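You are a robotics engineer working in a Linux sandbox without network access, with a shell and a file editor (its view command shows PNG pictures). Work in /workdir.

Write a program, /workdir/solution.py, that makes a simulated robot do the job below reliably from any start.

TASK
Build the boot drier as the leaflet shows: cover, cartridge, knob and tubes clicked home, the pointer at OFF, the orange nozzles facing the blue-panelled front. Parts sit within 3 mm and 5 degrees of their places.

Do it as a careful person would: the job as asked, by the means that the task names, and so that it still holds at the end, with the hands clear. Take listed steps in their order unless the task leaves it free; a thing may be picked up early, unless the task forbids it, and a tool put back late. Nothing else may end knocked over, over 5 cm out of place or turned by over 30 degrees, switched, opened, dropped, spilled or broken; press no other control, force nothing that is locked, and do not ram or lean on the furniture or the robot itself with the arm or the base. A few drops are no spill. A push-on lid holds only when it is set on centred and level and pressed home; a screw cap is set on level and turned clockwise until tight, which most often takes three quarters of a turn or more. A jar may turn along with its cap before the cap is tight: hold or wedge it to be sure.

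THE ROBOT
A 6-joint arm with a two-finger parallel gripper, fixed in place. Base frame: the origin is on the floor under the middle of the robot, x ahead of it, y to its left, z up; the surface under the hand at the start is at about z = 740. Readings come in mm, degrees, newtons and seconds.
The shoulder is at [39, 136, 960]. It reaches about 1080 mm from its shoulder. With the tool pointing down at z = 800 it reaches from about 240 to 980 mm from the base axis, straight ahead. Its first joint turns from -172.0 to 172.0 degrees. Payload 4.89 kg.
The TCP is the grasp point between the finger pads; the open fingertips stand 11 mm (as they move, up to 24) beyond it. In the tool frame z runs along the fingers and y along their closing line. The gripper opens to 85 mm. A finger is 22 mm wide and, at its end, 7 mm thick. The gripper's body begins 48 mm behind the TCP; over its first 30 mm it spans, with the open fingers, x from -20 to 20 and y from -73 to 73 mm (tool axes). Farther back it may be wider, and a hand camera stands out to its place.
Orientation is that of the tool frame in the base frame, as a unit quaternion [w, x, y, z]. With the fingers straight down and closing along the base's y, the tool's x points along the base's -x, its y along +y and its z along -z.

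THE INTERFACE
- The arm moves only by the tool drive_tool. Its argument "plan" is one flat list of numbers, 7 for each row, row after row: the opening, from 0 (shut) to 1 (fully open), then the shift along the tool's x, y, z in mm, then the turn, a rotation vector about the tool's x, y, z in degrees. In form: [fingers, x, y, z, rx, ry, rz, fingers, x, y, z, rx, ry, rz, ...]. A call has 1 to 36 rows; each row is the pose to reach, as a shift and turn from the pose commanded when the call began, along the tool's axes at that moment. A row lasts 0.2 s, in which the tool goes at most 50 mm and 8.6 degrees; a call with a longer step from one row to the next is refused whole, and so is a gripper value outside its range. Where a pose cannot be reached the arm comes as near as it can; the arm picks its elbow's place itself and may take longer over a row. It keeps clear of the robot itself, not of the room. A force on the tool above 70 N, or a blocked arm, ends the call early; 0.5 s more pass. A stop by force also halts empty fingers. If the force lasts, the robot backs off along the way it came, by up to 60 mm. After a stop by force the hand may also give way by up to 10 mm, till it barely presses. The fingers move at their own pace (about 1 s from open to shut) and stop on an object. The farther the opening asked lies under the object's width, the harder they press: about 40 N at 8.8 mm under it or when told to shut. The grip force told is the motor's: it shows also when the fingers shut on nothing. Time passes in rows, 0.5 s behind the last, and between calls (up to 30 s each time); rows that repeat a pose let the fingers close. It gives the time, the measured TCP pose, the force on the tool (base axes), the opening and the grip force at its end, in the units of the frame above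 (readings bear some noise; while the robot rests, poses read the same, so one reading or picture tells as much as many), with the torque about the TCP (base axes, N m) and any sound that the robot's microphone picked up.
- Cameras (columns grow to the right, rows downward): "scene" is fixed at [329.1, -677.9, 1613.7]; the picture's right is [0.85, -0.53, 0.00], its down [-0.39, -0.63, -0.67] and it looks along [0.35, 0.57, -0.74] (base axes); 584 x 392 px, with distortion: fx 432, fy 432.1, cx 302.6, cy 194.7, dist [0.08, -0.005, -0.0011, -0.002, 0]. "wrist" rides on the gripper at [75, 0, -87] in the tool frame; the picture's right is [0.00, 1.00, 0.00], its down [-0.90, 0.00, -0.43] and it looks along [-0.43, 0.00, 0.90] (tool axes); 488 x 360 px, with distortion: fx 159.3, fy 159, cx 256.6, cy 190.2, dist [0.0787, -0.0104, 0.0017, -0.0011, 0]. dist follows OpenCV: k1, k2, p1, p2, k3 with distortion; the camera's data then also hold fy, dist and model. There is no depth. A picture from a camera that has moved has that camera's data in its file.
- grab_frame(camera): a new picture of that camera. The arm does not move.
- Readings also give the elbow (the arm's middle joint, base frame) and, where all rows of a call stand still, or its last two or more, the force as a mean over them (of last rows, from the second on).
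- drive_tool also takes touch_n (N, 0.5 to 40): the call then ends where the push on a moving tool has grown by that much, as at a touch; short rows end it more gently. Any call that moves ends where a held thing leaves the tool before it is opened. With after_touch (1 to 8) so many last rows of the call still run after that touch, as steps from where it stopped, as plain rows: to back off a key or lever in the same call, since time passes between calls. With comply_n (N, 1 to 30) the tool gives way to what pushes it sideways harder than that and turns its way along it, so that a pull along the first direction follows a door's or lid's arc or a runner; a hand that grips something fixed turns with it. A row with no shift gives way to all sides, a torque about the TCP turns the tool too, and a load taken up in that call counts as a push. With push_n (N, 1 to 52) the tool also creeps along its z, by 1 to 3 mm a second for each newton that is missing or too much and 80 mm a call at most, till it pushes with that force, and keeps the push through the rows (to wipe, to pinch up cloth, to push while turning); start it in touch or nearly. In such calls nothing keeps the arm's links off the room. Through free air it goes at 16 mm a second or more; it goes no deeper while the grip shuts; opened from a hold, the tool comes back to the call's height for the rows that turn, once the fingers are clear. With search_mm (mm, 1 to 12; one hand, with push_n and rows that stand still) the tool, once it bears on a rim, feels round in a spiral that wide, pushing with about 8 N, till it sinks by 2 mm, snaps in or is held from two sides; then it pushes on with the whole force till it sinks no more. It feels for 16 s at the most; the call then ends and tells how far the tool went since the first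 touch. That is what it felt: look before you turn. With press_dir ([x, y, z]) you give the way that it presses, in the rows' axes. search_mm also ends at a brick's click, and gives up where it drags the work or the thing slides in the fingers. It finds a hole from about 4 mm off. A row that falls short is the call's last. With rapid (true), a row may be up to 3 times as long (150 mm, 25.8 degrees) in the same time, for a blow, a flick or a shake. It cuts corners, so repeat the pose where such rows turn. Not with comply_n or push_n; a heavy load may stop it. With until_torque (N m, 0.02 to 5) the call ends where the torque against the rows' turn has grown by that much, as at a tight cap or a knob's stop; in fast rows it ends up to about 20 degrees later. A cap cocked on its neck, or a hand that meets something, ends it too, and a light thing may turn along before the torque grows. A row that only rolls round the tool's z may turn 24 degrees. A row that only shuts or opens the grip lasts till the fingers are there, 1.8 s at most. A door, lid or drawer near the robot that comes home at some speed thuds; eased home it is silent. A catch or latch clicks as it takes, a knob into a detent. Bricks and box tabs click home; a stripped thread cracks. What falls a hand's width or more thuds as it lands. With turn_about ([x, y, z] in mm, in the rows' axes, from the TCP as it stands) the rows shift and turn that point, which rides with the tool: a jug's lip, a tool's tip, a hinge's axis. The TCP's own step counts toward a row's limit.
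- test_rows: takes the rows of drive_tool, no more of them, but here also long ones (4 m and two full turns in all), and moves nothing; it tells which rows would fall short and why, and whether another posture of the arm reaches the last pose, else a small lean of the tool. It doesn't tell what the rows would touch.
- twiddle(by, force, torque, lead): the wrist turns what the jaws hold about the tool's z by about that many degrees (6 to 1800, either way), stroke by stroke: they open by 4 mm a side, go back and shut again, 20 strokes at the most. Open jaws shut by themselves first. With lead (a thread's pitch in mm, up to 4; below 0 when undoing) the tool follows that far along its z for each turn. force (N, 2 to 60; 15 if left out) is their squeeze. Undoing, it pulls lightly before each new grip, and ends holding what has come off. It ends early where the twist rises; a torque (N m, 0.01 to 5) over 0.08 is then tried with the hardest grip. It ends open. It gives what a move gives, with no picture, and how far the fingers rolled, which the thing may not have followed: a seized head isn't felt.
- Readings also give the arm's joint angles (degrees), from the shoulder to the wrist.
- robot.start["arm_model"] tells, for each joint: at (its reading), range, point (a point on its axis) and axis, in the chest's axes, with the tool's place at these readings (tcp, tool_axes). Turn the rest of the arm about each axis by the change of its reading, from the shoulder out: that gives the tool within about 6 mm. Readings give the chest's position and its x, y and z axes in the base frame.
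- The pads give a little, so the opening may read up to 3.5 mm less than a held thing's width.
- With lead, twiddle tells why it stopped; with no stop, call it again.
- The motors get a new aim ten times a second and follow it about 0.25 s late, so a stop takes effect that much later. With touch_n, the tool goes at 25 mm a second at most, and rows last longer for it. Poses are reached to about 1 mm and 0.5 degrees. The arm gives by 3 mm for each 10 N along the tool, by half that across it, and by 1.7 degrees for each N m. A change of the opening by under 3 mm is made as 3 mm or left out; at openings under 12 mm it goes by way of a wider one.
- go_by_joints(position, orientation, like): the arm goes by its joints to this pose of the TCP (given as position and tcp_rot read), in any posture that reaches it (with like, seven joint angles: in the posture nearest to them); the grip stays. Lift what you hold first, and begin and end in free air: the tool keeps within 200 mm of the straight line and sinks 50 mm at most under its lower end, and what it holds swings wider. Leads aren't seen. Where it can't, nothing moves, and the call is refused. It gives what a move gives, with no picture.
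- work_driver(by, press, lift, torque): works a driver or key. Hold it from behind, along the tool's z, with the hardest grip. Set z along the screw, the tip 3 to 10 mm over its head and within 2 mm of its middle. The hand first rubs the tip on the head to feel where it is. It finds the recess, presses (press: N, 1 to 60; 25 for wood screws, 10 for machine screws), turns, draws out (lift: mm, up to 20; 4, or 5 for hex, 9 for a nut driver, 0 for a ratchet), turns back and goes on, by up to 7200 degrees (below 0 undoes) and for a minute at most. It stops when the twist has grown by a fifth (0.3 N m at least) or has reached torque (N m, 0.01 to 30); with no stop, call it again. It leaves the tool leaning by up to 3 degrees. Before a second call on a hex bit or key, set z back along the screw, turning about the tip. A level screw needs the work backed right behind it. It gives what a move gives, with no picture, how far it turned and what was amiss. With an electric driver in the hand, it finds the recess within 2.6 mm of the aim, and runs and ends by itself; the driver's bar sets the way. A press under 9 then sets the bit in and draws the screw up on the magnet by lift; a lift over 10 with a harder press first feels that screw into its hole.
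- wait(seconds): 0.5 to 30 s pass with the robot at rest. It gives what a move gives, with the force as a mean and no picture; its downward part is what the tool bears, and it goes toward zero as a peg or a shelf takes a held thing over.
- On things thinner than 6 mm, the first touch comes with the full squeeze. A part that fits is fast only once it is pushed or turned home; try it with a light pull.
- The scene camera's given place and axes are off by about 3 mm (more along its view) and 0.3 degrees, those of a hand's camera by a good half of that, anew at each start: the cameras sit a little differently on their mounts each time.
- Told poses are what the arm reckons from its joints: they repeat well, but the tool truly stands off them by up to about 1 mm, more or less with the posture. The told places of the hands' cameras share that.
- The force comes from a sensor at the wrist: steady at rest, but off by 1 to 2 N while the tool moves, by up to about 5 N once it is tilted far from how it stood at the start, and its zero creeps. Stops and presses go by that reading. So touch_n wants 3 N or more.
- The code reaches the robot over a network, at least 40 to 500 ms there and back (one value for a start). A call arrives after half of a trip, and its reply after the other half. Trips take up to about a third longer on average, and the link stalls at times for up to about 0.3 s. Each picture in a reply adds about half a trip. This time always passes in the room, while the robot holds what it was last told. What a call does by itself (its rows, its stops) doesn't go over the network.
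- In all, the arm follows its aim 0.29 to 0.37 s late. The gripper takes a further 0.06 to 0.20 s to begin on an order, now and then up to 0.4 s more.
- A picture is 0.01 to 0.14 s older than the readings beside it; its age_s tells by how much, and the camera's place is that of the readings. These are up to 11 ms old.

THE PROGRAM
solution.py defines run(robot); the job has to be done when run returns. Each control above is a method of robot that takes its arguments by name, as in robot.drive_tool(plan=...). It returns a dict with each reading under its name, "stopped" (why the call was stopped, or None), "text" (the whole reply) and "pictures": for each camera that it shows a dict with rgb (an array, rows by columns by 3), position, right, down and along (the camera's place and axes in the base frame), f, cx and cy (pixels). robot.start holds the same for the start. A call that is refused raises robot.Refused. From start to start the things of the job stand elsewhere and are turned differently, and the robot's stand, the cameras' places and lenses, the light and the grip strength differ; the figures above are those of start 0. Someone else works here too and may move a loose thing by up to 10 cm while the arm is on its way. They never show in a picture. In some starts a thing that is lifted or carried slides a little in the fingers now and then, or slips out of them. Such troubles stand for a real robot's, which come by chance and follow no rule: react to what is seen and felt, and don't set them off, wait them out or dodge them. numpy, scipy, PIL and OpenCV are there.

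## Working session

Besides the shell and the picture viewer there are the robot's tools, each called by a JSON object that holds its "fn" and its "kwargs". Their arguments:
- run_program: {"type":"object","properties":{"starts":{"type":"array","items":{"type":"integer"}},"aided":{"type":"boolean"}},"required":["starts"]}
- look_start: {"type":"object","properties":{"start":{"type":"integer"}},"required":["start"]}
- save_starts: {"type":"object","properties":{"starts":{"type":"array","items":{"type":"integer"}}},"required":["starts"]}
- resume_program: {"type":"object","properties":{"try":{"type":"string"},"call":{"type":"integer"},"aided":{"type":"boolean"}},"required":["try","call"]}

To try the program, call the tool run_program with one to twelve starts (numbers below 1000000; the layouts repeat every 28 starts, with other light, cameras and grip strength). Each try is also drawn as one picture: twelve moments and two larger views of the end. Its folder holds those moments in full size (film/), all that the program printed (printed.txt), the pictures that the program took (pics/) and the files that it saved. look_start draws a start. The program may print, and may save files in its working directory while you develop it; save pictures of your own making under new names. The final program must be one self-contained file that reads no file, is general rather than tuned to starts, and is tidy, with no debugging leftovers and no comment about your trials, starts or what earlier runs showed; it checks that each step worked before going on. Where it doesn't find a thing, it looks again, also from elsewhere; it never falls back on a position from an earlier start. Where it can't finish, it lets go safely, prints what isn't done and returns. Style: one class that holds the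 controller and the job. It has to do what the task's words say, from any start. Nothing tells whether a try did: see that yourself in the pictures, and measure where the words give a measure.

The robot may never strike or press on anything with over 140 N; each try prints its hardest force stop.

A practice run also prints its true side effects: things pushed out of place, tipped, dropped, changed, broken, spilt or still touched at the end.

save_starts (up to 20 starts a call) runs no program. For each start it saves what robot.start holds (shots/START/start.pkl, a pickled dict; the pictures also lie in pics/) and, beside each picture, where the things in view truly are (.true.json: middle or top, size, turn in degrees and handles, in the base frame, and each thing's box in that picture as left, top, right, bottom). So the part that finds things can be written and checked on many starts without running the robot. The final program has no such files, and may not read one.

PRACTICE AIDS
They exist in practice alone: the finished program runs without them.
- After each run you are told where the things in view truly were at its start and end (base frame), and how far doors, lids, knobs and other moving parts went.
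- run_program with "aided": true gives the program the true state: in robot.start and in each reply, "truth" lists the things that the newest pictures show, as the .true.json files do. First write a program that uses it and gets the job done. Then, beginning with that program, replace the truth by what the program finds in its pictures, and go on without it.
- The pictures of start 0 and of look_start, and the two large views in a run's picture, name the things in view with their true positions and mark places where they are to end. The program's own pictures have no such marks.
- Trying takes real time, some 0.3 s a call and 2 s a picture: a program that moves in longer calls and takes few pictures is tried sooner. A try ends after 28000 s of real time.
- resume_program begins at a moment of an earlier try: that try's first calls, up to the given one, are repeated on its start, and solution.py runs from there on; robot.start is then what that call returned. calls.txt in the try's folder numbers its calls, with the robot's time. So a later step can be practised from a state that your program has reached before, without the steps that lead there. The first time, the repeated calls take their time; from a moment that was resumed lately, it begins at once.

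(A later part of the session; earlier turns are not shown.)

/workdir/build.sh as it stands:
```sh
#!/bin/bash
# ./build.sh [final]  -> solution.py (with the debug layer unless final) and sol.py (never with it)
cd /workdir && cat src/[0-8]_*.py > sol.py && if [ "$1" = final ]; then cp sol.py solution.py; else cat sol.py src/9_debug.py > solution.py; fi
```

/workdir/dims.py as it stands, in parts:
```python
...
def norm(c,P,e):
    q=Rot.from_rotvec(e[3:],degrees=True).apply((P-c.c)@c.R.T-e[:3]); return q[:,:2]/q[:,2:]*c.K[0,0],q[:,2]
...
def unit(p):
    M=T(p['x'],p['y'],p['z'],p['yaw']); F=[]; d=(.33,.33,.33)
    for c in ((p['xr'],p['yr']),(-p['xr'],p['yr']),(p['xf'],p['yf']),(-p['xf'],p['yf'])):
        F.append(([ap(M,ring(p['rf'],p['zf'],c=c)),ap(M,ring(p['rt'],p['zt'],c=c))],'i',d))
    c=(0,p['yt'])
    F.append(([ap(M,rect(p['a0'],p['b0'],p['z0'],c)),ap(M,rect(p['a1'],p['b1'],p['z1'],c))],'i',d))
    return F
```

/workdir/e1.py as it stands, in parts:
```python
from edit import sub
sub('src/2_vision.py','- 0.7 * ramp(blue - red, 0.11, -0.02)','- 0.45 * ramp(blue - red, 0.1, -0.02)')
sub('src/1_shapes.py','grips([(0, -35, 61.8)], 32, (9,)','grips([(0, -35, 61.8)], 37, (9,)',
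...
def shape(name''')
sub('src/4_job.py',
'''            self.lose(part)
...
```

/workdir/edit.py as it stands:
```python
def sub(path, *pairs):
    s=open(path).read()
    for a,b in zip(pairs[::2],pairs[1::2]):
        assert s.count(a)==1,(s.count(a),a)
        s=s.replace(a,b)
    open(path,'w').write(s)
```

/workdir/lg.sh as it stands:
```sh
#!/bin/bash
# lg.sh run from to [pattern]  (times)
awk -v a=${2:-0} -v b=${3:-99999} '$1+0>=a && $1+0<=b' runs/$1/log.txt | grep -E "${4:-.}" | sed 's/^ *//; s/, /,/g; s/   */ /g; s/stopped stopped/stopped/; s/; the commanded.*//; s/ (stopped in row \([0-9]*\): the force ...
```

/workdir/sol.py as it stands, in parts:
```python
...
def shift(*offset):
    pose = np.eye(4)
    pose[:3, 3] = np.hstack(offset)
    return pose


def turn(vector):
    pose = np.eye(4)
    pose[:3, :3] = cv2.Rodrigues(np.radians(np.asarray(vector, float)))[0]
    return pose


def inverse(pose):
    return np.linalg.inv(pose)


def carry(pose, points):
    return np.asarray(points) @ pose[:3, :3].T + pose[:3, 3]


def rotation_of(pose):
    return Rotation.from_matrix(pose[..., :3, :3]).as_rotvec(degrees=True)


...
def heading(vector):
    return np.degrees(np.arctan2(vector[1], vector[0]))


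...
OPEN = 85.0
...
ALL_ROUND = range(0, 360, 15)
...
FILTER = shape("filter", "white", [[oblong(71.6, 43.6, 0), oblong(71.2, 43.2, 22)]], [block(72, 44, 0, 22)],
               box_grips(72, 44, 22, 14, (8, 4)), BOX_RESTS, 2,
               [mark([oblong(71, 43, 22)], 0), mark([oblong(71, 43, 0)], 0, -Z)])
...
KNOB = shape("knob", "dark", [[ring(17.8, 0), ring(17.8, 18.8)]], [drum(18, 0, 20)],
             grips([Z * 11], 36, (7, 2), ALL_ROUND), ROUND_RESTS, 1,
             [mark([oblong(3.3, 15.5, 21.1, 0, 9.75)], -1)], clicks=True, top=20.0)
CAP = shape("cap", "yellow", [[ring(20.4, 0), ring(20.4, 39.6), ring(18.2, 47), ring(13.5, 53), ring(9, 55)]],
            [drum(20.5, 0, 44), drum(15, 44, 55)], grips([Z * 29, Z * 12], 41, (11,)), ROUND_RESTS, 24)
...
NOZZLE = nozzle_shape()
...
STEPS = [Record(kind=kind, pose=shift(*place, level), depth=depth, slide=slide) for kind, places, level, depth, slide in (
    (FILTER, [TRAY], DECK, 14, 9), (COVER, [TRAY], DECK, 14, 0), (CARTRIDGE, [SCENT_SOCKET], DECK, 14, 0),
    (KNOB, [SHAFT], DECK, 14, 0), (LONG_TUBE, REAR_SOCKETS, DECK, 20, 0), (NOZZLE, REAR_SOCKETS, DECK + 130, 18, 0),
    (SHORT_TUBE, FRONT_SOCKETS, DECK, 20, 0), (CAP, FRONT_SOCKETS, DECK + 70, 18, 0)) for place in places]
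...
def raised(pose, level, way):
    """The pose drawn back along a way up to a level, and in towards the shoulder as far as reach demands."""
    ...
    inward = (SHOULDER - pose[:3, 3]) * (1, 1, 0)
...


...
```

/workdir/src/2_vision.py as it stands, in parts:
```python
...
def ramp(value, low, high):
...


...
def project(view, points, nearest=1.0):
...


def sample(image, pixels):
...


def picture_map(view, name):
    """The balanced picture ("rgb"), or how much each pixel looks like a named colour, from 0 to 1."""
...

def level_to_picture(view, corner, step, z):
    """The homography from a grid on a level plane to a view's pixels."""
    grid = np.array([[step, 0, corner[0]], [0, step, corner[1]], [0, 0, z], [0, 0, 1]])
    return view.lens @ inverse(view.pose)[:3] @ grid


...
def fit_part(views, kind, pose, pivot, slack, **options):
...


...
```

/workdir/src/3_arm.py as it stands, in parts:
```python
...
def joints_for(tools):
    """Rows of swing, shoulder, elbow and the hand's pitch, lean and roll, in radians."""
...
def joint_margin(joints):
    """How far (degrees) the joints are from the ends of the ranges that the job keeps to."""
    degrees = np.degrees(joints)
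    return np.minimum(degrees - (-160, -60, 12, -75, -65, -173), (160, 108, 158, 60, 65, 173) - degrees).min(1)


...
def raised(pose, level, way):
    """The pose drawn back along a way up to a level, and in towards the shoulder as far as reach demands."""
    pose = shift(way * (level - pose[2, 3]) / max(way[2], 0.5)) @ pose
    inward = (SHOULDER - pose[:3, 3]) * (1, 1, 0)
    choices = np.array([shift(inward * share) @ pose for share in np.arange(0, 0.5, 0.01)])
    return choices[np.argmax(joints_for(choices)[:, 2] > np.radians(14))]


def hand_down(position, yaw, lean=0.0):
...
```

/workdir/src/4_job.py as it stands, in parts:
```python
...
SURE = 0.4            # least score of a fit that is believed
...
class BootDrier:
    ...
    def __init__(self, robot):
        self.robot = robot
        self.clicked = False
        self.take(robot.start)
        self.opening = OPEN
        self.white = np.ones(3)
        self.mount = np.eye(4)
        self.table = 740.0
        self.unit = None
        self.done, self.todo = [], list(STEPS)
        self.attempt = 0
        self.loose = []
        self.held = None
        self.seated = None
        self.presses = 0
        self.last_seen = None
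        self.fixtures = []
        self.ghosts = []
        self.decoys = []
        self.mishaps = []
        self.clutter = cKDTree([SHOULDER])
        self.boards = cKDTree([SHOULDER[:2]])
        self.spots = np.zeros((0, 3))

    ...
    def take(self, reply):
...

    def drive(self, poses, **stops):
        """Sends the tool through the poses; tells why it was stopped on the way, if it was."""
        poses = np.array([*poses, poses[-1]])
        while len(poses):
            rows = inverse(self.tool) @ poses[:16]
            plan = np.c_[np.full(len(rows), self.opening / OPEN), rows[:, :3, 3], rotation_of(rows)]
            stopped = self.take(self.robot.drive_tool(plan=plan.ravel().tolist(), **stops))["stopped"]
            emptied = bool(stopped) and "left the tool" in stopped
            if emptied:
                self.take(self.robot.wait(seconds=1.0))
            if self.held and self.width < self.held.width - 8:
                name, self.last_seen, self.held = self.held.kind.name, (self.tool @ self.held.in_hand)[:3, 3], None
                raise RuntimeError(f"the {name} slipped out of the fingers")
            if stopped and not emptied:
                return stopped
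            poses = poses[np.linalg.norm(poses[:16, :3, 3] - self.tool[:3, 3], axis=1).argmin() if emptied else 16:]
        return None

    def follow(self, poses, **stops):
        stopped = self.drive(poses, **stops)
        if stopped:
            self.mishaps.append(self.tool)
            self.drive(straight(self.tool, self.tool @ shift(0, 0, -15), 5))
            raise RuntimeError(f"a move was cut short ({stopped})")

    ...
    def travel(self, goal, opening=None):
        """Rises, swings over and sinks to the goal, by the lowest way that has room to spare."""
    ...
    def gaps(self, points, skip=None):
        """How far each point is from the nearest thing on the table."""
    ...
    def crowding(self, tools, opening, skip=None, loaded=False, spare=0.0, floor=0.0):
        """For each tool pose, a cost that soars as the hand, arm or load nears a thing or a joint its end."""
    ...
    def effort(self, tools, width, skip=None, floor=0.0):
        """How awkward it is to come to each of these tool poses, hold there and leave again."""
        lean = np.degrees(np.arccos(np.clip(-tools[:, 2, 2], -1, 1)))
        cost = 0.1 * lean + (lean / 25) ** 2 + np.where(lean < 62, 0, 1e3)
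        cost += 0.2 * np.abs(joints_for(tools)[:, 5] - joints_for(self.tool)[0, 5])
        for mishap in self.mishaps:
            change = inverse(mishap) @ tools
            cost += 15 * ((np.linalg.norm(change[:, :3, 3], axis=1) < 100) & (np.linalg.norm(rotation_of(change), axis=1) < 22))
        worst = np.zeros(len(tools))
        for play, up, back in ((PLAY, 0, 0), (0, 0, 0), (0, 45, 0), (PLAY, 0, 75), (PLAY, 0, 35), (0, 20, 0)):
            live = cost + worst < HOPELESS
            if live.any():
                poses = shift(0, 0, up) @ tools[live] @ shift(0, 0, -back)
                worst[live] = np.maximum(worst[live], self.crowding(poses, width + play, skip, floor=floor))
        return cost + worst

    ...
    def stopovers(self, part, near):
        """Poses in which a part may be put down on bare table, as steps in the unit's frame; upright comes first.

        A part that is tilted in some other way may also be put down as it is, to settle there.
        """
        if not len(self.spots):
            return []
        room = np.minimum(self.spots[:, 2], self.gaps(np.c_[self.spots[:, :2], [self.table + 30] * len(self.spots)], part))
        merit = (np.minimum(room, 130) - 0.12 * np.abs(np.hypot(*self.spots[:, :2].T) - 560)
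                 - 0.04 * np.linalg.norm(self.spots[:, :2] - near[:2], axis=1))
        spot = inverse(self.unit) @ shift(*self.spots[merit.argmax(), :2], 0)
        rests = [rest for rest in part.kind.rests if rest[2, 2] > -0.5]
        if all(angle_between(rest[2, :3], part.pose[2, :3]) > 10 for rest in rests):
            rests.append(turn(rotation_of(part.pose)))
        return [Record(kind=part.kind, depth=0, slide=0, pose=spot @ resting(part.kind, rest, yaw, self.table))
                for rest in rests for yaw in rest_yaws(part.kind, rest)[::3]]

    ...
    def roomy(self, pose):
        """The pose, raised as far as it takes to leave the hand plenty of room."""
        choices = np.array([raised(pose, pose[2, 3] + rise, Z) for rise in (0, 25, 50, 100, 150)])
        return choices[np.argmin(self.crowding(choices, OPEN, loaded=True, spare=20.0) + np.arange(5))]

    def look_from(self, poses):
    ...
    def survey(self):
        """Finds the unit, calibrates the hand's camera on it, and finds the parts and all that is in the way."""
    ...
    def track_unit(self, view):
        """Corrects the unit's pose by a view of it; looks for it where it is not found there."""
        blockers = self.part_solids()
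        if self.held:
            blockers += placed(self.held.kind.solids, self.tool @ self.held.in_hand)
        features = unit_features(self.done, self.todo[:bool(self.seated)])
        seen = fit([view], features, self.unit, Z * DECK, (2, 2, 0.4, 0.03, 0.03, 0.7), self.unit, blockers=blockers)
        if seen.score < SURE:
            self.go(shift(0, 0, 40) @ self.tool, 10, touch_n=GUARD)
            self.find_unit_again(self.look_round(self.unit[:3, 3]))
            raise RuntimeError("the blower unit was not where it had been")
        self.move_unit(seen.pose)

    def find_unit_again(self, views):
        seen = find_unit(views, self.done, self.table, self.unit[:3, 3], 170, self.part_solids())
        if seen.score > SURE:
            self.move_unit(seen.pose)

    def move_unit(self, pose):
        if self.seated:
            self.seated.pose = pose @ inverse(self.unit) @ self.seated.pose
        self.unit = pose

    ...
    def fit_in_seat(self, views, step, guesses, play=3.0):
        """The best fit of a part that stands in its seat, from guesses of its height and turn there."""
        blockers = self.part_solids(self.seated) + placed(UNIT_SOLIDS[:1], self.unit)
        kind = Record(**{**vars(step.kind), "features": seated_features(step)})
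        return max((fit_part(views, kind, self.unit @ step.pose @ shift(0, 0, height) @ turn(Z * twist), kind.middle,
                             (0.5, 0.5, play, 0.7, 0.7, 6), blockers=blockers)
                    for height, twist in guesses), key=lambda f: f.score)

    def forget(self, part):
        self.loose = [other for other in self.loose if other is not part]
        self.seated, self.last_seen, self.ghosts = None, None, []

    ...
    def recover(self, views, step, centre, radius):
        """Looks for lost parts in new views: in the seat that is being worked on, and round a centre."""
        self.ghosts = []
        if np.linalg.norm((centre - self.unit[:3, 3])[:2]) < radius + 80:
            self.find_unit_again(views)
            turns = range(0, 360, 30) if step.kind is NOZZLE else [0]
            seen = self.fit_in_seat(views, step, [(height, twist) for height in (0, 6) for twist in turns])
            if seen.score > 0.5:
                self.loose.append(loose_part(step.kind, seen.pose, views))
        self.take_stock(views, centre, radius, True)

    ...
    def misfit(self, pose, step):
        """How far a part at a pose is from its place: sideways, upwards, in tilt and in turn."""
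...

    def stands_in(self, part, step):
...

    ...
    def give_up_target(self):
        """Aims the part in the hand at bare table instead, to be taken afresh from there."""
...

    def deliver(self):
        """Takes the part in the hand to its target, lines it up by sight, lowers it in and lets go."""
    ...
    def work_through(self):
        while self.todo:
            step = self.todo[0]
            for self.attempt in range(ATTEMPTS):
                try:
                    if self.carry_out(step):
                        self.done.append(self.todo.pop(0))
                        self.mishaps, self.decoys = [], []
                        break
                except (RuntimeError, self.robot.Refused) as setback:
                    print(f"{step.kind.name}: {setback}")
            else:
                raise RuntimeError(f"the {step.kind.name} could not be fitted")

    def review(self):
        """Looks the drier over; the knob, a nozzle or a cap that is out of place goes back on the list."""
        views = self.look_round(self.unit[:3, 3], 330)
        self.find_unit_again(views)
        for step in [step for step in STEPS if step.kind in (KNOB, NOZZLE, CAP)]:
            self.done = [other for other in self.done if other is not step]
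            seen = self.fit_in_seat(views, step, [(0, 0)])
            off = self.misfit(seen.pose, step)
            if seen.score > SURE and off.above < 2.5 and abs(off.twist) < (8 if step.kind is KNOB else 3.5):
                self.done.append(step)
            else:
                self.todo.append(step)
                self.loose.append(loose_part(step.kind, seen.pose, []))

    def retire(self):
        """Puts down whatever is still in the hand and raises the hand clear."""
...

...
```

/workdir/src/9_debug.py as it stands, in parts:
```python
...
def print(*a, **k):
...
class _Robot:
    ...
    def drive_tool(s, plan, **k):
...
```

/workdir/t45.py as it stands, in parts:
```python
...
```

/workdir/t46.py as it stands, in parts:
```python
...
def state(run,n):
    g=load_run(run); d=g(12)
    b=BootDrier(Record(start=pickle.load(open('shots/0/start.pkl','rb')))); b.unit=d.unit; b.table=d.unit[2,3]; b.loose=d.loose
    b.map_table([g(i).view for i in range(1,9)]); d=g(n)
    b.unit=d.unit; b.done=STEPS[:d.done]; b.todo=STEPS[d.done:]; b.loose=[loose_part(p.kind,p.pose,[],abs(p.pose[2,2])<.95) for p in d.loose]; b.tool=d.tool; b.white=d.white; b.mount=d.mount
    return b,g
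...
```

```bash
cd /workdir && cat > e2.py <<'EOF'
from edit import sub
sub('src/3_arm.py',
'''    """How far (degrees) the joints are from the ends of the ranges that the job keeps to."""
    degrees = np.degrees(joints)
    return np.minimum(degrees - (-160, -60, 12, -75, -65, -173), (160, 108, 158, 60, 65, 173) - degrees).min(1)
''',
'''    """How far (degrees) the joints are from the ends of their ranges, and the upper arm from the robot's body."""
    degrees = np.degrees(joints)
    margin = np.minimum(degrees - (-109, -60, 12, -75, -65, -173), (109, 108, 158, 60, 65, 173) - degrees).min(1)
    return np.minimum(margin, np.maximum(30 - degrees[:, 0], degrees[:, 1] + 10))
''',
'''    """The pose drawn back along a way up to a level, and in towards the shoulder as far as reach demands."""''',
'''    """The pose drawn back along a way up to a level, and moved in or out as far as the arm's range demands."""''',
'''    choices = np.array([shift(inward * share) @ pose for share in np.arange(0, 0.5, 0.01)])
    return choices[np.argmax(joints_for(choices)[:, 2] > np.radians(14))]
''',
'''    choices = np.array([shift(inward * share / 100) @ pose for share in sorted(range(-50, 50), key=abs)])
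    return choices[np.argmax(joint_margin(joints_for(choices)) > 2)]
''')
sub('src/4_job.py',
'''            stopped = self.take(self.robot.drive_tool(plan=plan.ravel().tolist(), **stops))["stopped"]
''',
'''            reply = self.take(self.robot.drive_tool(plan=plan.ravel().tolist(), **stops))
            stopped = reply["stopped"] or next((key for key in reply if key.startswith("out of reach")), None)
''',
'''            self.mishaps.append(self.tool)
            self.drive(straight''',
'''            self.mishaps.append(poses[-1])
            self.drive(straight''',
'''        for mishap in self.mishaps:
            change = inverse(mishap) @ tools
            cost += 15 * ((np.linalg.norm(change[:, :3, 3], axis=1) < 100) & (np.linalg.norm(rotation_of(change), axis=1) < 22))
''',
'''        for mishap in self.mishaps:
            near = np.linalg.norm((tools - mishap)[:, :2, 3], axis=1) < 100
            cost += 15 * (near & (np.linalg.norm(rotation_of(inverse(mishap) @ tools), axis=1) < 22))
''',
'''        room = np.minimum(self.spots[:, 2], self.gaps(np.c_[self.spots[:, :2], [self.table + 30] * len(self.spots)], part))
        merit = (np.minimum(room, 130) - 0.12 * np.abs(np.hypot(*self.spots[:, :2].T) - 560)
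                 - 0.04 * np.linalg.norm(self.spots[:, :2] - near[:2], axis=1))
        spot = inverse(self.unit) @ shift(*self.spots[merit.argmax(), :2], 0)
''',
'''        places = self.spots[:, :2]
        room = np.minimum(self.spots[:, 2], self.gaps(np.c_[places, np.full(len(places), self.table + 30)], part))
        merit = (np.minimum(room, 130) - 0.12 * np.abs(np.hypot(*places.T) - 560)
                 - 0.04 * np.linalg.norm(places - near[:2], axis=1))
        for mishap in self.mishaps:
            merit -= 40 * (np.linalg.norm(places - mishap[:2, 3], axis=1) < 120)
        spot = inverse(self.unit) @ shift(places[merit.argmax()], 0)
''',
'''for rise in (0, 25, 50, 100, 150)])
        return choices[np.argmin(self.crowding(choices, OPEN, loaded=True, spare=20.0) + np.arange(5))]
''',
'''for rise in (0, 25, 50, 100, 150, 200, 250, 320)])
        return choices[np.argmin(self.crowding(choices, OPEN, loaded=True, spare=20.0) + np.arange(len(choices)))]
''',
'''        return max((fit_part(views, kind, self.unit @ step.pose @ shift(0, 0, height) @ turn(Z * twist), kind.middle,
                             (0.5, 0.5, play, 0.7, 0.7, 6), blockers=blockers)
                    for height, twist in guesses), key=lambda f: f.score)
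''',
'''        seen = max((fit_part(views, kind, self.unit @ step.pose @ shift(0, 0, height) @ turn(Z * twist), kind.middle,
                             (0.5, 0.5, play, 0.7, 0.7, 6), blockers=blockers)
                    for height, twist in guesses), key=lambda f: f.score)
        if step.kind is FILTER:  # the empty tray has the same outline, but is dark inside
            seen.score *= ramp(colour_share(views, "dark", carry(seen.pose, kind.core)), 0.5, 0.2)
        return seen
''',
'''            turns = range(0, 360, 30) if step.kind is NOZZLE else [0]
            seen = self.fit_in_seat(views, step, [(height, twist) for height in (0, 6) for twist in turns])
''',
'''            seen = self.search_seat(views, step)
''',
'''    def forget(self, part):
''',
'''    def search_seat(self, views, step):
        turns = ALL_ROUND if step.kind is NOZZLE else [0]
        return self.fit_in_seat(views, step, [(height, twist) for height in (0, 6) for twist in turns])

    def forget(self, part):
''',
'''            seen = self.fit_in_seat(views, step, [(0, 0)])
            off = self.misfit(seen.pose, step)
            if seen.score > SURE and off.above < 2.5 and abs(off.twist) < (8 if step.kind is KNOB else 3.5):
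''',
'''            seen = self.search_seat(views, step)
            off = self.misfit(seen.pose, step)
            turned = abs(off.twist) > (8 if step.kind is KNOB else 3.5)
            if seen.score > 0.55 and self.stands_in(seen, step) and off.above < 2.5 and not turned:
''',
'''        if self.held:
            self.give_up_target()
            self.deliver()
        self.travel(turn(Z * heading(self.tool[:3, 3])) @ hand_down((450, 0, self.table + 400), 0), OPEN)

    def run(self):
        setbacks = (RuntimeError, self.robot.Refused)
        try:
            self.survey()
            self.work_through()
            self.review()
            self.work_through()
        except setbacks as trouble:
            print(f"Stopping: {trouble}")
        try:
            self.retire()
        except setbacks as trouble:
            print(f"Could not clear the hand: {trouble}")
''',
'''        for _ in range(5):
            try:
                if self.held:
                    self.give_up_target()
                    self.deliver()
                self.travel(turn(Z * heading(self.unit[:3, 3])) @ hand_down((450, 0, self.table + 400), 0), OPEN)
                return
            except self.setbacks as setback:
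                print(f"Clearing the hand: {setback}")

    def run(self):
        try:
            self.survey()
            self.work_through()
            for _ in range(2):
                self.review()
                if not self.todo:
                    break
                self.work_through()
        except self.setbacks as setback:
            print(f"Stopping: {setback}")
        if self.unit is not None:
            self.retire()
''',
'''                except (RuntimeError, self.robot.Refused) as setback:
''','''                except self.setbacks as setback:
''',
'''        self.robot = robot
''','''        self.robot = robot
        self.setbacks = (RuntimeError, robot.Refused)
''')
sub('src/2_vision.py',
'''def level_to_picture(''',
'''def colour_share(views, colour, points):
    """The share of the points that show a colour, of those that the views take in."""
    free, like = (np.hstack([sample(image(view), project(view, points)) for view in views])
                  for image in (lambda view: view.free, lambda view: picture_map(view, colour)))
    return free @ like / max(free.sum(), 1)


def level_to_picture(''')
EOF
python3 e2.py && sed -i "s/Record(start=pickle.load(open('shots\/0\/start.pkl','rb')))/Record(start=pickle.load(open('shots\/0\/start.pkl','rb')),Refused=KeyError)/" *.py && ./build.sh && grep -h REVIEW runs/01[468]*/log.txt runs/022*/log.txt | cut -c1-120
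```

```text
 738.3 c319 REVIEW [0.71, 0.11, 0.15, 0.88, 0.7, 0.85, 0.79, 0.93] []
1346.9 c457 REVIEW [0.63, 0.1, 0.13, 0.89, 0.81, 0.74, 0.85, 0.85] ['nozzle']
 675.0 c292 REVIEW [0.69, 0.25, 0.08, 0.89, 0.63, 0.68, 0.82, 0.81] []
 648.8 c293 REVIEW [0.68, 0.14, 0.15, 0.85, 0.61, 0.72, 0.72, 0.86] []
 703.9 c303 REVIEW [0.67, 0.13, 0.16, 0.87, 0.63, 0.69, 0.78, 0.85] []
 697.9 c291 REVIEW [0.66, 0.09, 0.11, 0.82, 0.8, 0.62, 0.82, 0.76] []
 839.3 c306 REVIEW [0.69, 0.18, 0.17, 0.9, 0.62, 0.69, 0.81, 0.82] []
 791.1 c335 REVIEW [0.66, 0.13, 0.11, 0.87, 0.81, 0.65, 0.81, 0.78] []
 682.3 c285 REVIEW [0.7, 0.16, 0.13, 0.85, 0.82, 0.7, 0.89, 0.77] []
 679.6 c295 REVIEW [0.69, 0.16, 0.16, 0.94, 0.64, 0.8, 0.8, 0.91] []
 887.0 c315 REVIEW [0.69, 0.13, 0.15, 0.93, 0.8, 0.72, 0.82, 0.87] []
 831.1 c316 REVIEW [0.67, 0.11, 0.12, 0.86, 0.64, 0.84, 0.69, 0.8] []
1291.4 c492 REVIEW [0.68, 0.13, 0.12, 0.89, 0.61, 0.74, 0.75, 0.84] []
1380.4 c490 REVIEW [0.66, 0.15, 0.13, 0.85, 0.67, 0.62, 0.8, 0.8] []
1043.4 c428 REVIEW [0.66, 0.15, 0.15, 0.9, 0.62, 0.71, 0.77, 0.8] []
 949.5 c368 REVIEW [0.64, 0.08, 0.22, 0.87, 0.59, 0.6, 0.76, 0.75] []
 842.1 c329 REVIEW [0.67, 0.1, 0.15, 0.86, 0.64, 0.76, 0.76, 0.92] []
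 790.3 c303 REVIEW [0.67, 0.17, 0.16, 0.85, 0.62, 0.71, 0.69, 0.8] []
 713.5 c298 REVIEW [0.73, 0.16, 0.16, 0.91, 0.66, 0.88, 0.75, 0.92] []
 778.4 c312 REVIEW [0.7, 0.14, 0.15, 0.91, 0.82, 0.74, 0.9, 0.8] []
 912.1 c364 REVIEW [0.72, 0.13, 0.12, 0.92, 0.71, 0.69, 0.84, 0.8] []
 899.8 c379 REVIEW [0.71, 0.14, 0.11, 0.89, 0.81, 0.65, 0.89, 0.79] []
1092.4 c414 REVIEW [0.65, 0.13, 0.15, 0.82, 0.5, 0.71, 0.87, 0.72] []
1000.7 c408 REVIEW [0.64, 0.13, 0.14, 0.8, 0.8, 0.72, 0.85, 0.73] []
 752.2 c317 REVIEW [0.71, 0.16, 0.11, 0.87, 0.79, 0.72, 0.87, 0.78] []
1793.5 c679 REVIEW [0.69, 0.13, 0.13, 0.84, 0.83, 0.72, 0.9, 0.76] []
 918.7 c368 REVIEW [0.66, 0.14, 0.14, 0.87, 0.67, 0.81, 0.69, 0.92] []
```

```bash
cd /workdir && python3 - <<'EOF'
from edit import sub
sub('src/4_job.py','if seen.score > 0.55 and self.stands_in','if seen.score > SURE and self.stands_in')
sub('src/3_arm.py','joint_margin(joints_for(choices)) > 2)','joint_margin(joints_for(choices)) > 1)')
EOF
./build.sh; cat > t47.py <<'EOF'
from t46 import *
import time
for run,idx in (('022_start29',(13,14,15)),('022_start30',(13,14,15)),('022_start33',(17,))):
    b,g=state(run,idx[0]); V=[g(i).view for i in idx]
    print(run,b.search_seat(V,STEPS[0]).score)
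b,g=state('022_start32',71); V=[g(i).view for i in (71,72,73)]
for step in [s for s in STEPS if s.kind in (KNOB,NOZZLE,CAP)]:
    b.done=[s for s in STEPS if s is not step]; t=time.time(); seen=b.search_seat(V,step); print(step.kind.name,round(seen.score,2),b.misfit(seen.pose,step),round(time.time()-t,1))
EOF
python3 t47.py
```

```text
022_start29 0.0
022_start30 0.0
022_start33 0.6698984513578125
knob 0.82 namespace(aside=np.float64(0.5000839820487422), above=np.float64(-0.7277001669860468), tilt=np.float64(0.16192383514281294), twist=np.float64(0.7670955244180107)) 0.1
nozzle 0.76 namespace(aside=np.float64(1.1374516433661506), above=np.float64(0.2833038633331846), tilt=np.float64(0.3640992964440953), twist=np.float64(21.87711800603492)) 1.7
nozzle 0.71 namespace(aside=np.float64(0.805584847770109), above=np.float64(0.3262984518119083), tilt=np.float64(0.626390245613725), twist=np.float64(0.04321838456596083)) 1.9
cap 0.87 namespace(aside=np.float64(0.4870308757921353), above=np.float64(-0.5382544552488397), tilt=np.float64(0.11448271243994619), twist=0.0) 0.1
cap 0.71 namespace(aside=np.float64(0.626154865665937), above=np.float64(-0.3313227184222356), tilt=np.float64(0.05753033105239577), twist=0.0) 0.1
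```

```bash
cd /workdir && python3 t45.py 022_start32 36 nozzle unit | cut -c1-150; W=200 ./lg.sh 022_start32 515 600
```

```text
36 460 blower unit [538.0, -197.0, 783.0] 177.0 0 tool [ 639. -255. 1062.] [-36.  18.  81.  -0.   0. -56.]
36 460 orange boot nozzle [590.0, 103.0, 788.0] -81.0 0 tool [ 639. -255. 1062.] [-36.  18.  81.  -0.   0. -56.]
36 460 orange boot nozzle [641.0, -236.0, 976.0] 177.0 0 tool [ 639. -255. 1062.] [-36.  18.  81.  -0.   0. -56.]
38 502 orange boot nozzle [661.0, -29.0, 758.0] -77.0 90 tool [557. -88. 991.] [-28.   0. 114.  -5.   6.  50.]
41 565 orange boot nozzle [634.0, -237.0, 976.0] -161.0 0 tool [ 645. -139.  869.] [-29.  22. 109.  -5.   6.  46.]
45 643 orange boot nozzle [430.0, -226.0, 1016.0] 175.0 2 tool [ 442. -244.  994.] [-36.  24.  85.  47. -26.  22.]
46 655 orange boot nozzle [432.0, -226.0, 976.0] 175.0 0 tool [ 507. -247. 1002.] [-33.  32.  72.  48. -24.  20.]
520.9 c216 stock p40 [('nozzle',[662.0,-30.0,759.0],85,'err [0.8,-0.6,0.9] yaw -16.7 tilt 85.1/90')]
543.5 c220 study p40 nozzle best 0 moved [0.0,0.0,0.0] err [0.8,-0.6,0.9] yaw -16.7 tilt 85.1/90
543.5 c220 TROUBLE a move was cut short touch row 14
543.5 c220 STEP 7 nozzle 2
595.1 c233 study p43 nozzle best 0.69 moved [-0.1,0.3,0.8] err [0.7,-0.3,1.6] yaw 14.8 tilt 91.6/90
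595.1 c233 plan nozzle tcp [-11.1,0.0,17.7] w41 lean 40 effort 55 joints [-23.0,41.0,125.0,-36.0,19.0,36.0] direct 0.8s
```

```bash
cd /workdir && python3 - <<'EOF'
from edit import sub
sub('src/4_job.py','''        """The pose, raised as far as it takes to leave the hand plenty of room."""
        choices = np.array([raised(pose, pose[2, 3] + rise, Z) for rise in (0, 25, 50, 100, 150, 200, 250, 320)])
        return choices[np.argmin(self.crowding(choices, OPEN, loaded=True, spare=20.0) + np.arange(len(choices)))]
''','''        """The pose, moved up or aside as far as it takes to leave the hand plenty of room."""
        offsets = [(x, y, z) for z in (0, 25, 50, 100, 150, 220, 320) for x in (0, -50, 50) for y in (0, -50, 50)]
        choices = np.array([raised(shift(x, y, 0) @ pose, pose[2, 3] + z, Z) for x, y, z in offsets])
        costs = self.crowding(choices, OPEN, loaded=True, spare=20.0) + np.linalg.norm(offsets, axis=1) / 25
        return choices[costs.argmin()]
''')
EOF
./build.sh; cat > t48.py <<'EOF'
from t46 import *
import time
for run,i in (('022_start32',41),('022_start36',125),('022_start36',2),('022_start36',7)):
    b,g=state(run,max(i,12)); p=g(i).tool; t=time.time(); r=b.roomy(p); print(run,(r-p)[:3,3].round(),round(time.time()-t,2),b.crowding(r[None],OPEN,spare=20.).round())
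EOF
python3 t48.py
```

```text
022_start32 [ 0. 50.  0.] 0.06 [1.]
022_start36 [-50. -50. 100.] 0.05 [1.]
022_start36 [0. 0. 0.] 0.04 [0.]
022_start36 [0. 0. 0.] 0.04 [0.]
```

```bash
cd /workdir && sed -i "s/^DROPS, DROP_P = .*/DROPS, DROP_P = 3, {None: 0.25, 'filter': 0.3, 'long tube': 0.15, 'knob': 0.2}/; s/^SEED = .*/SEED = 2/" src/9_debug.py && ./build.sh
```

```text
(no output)
```

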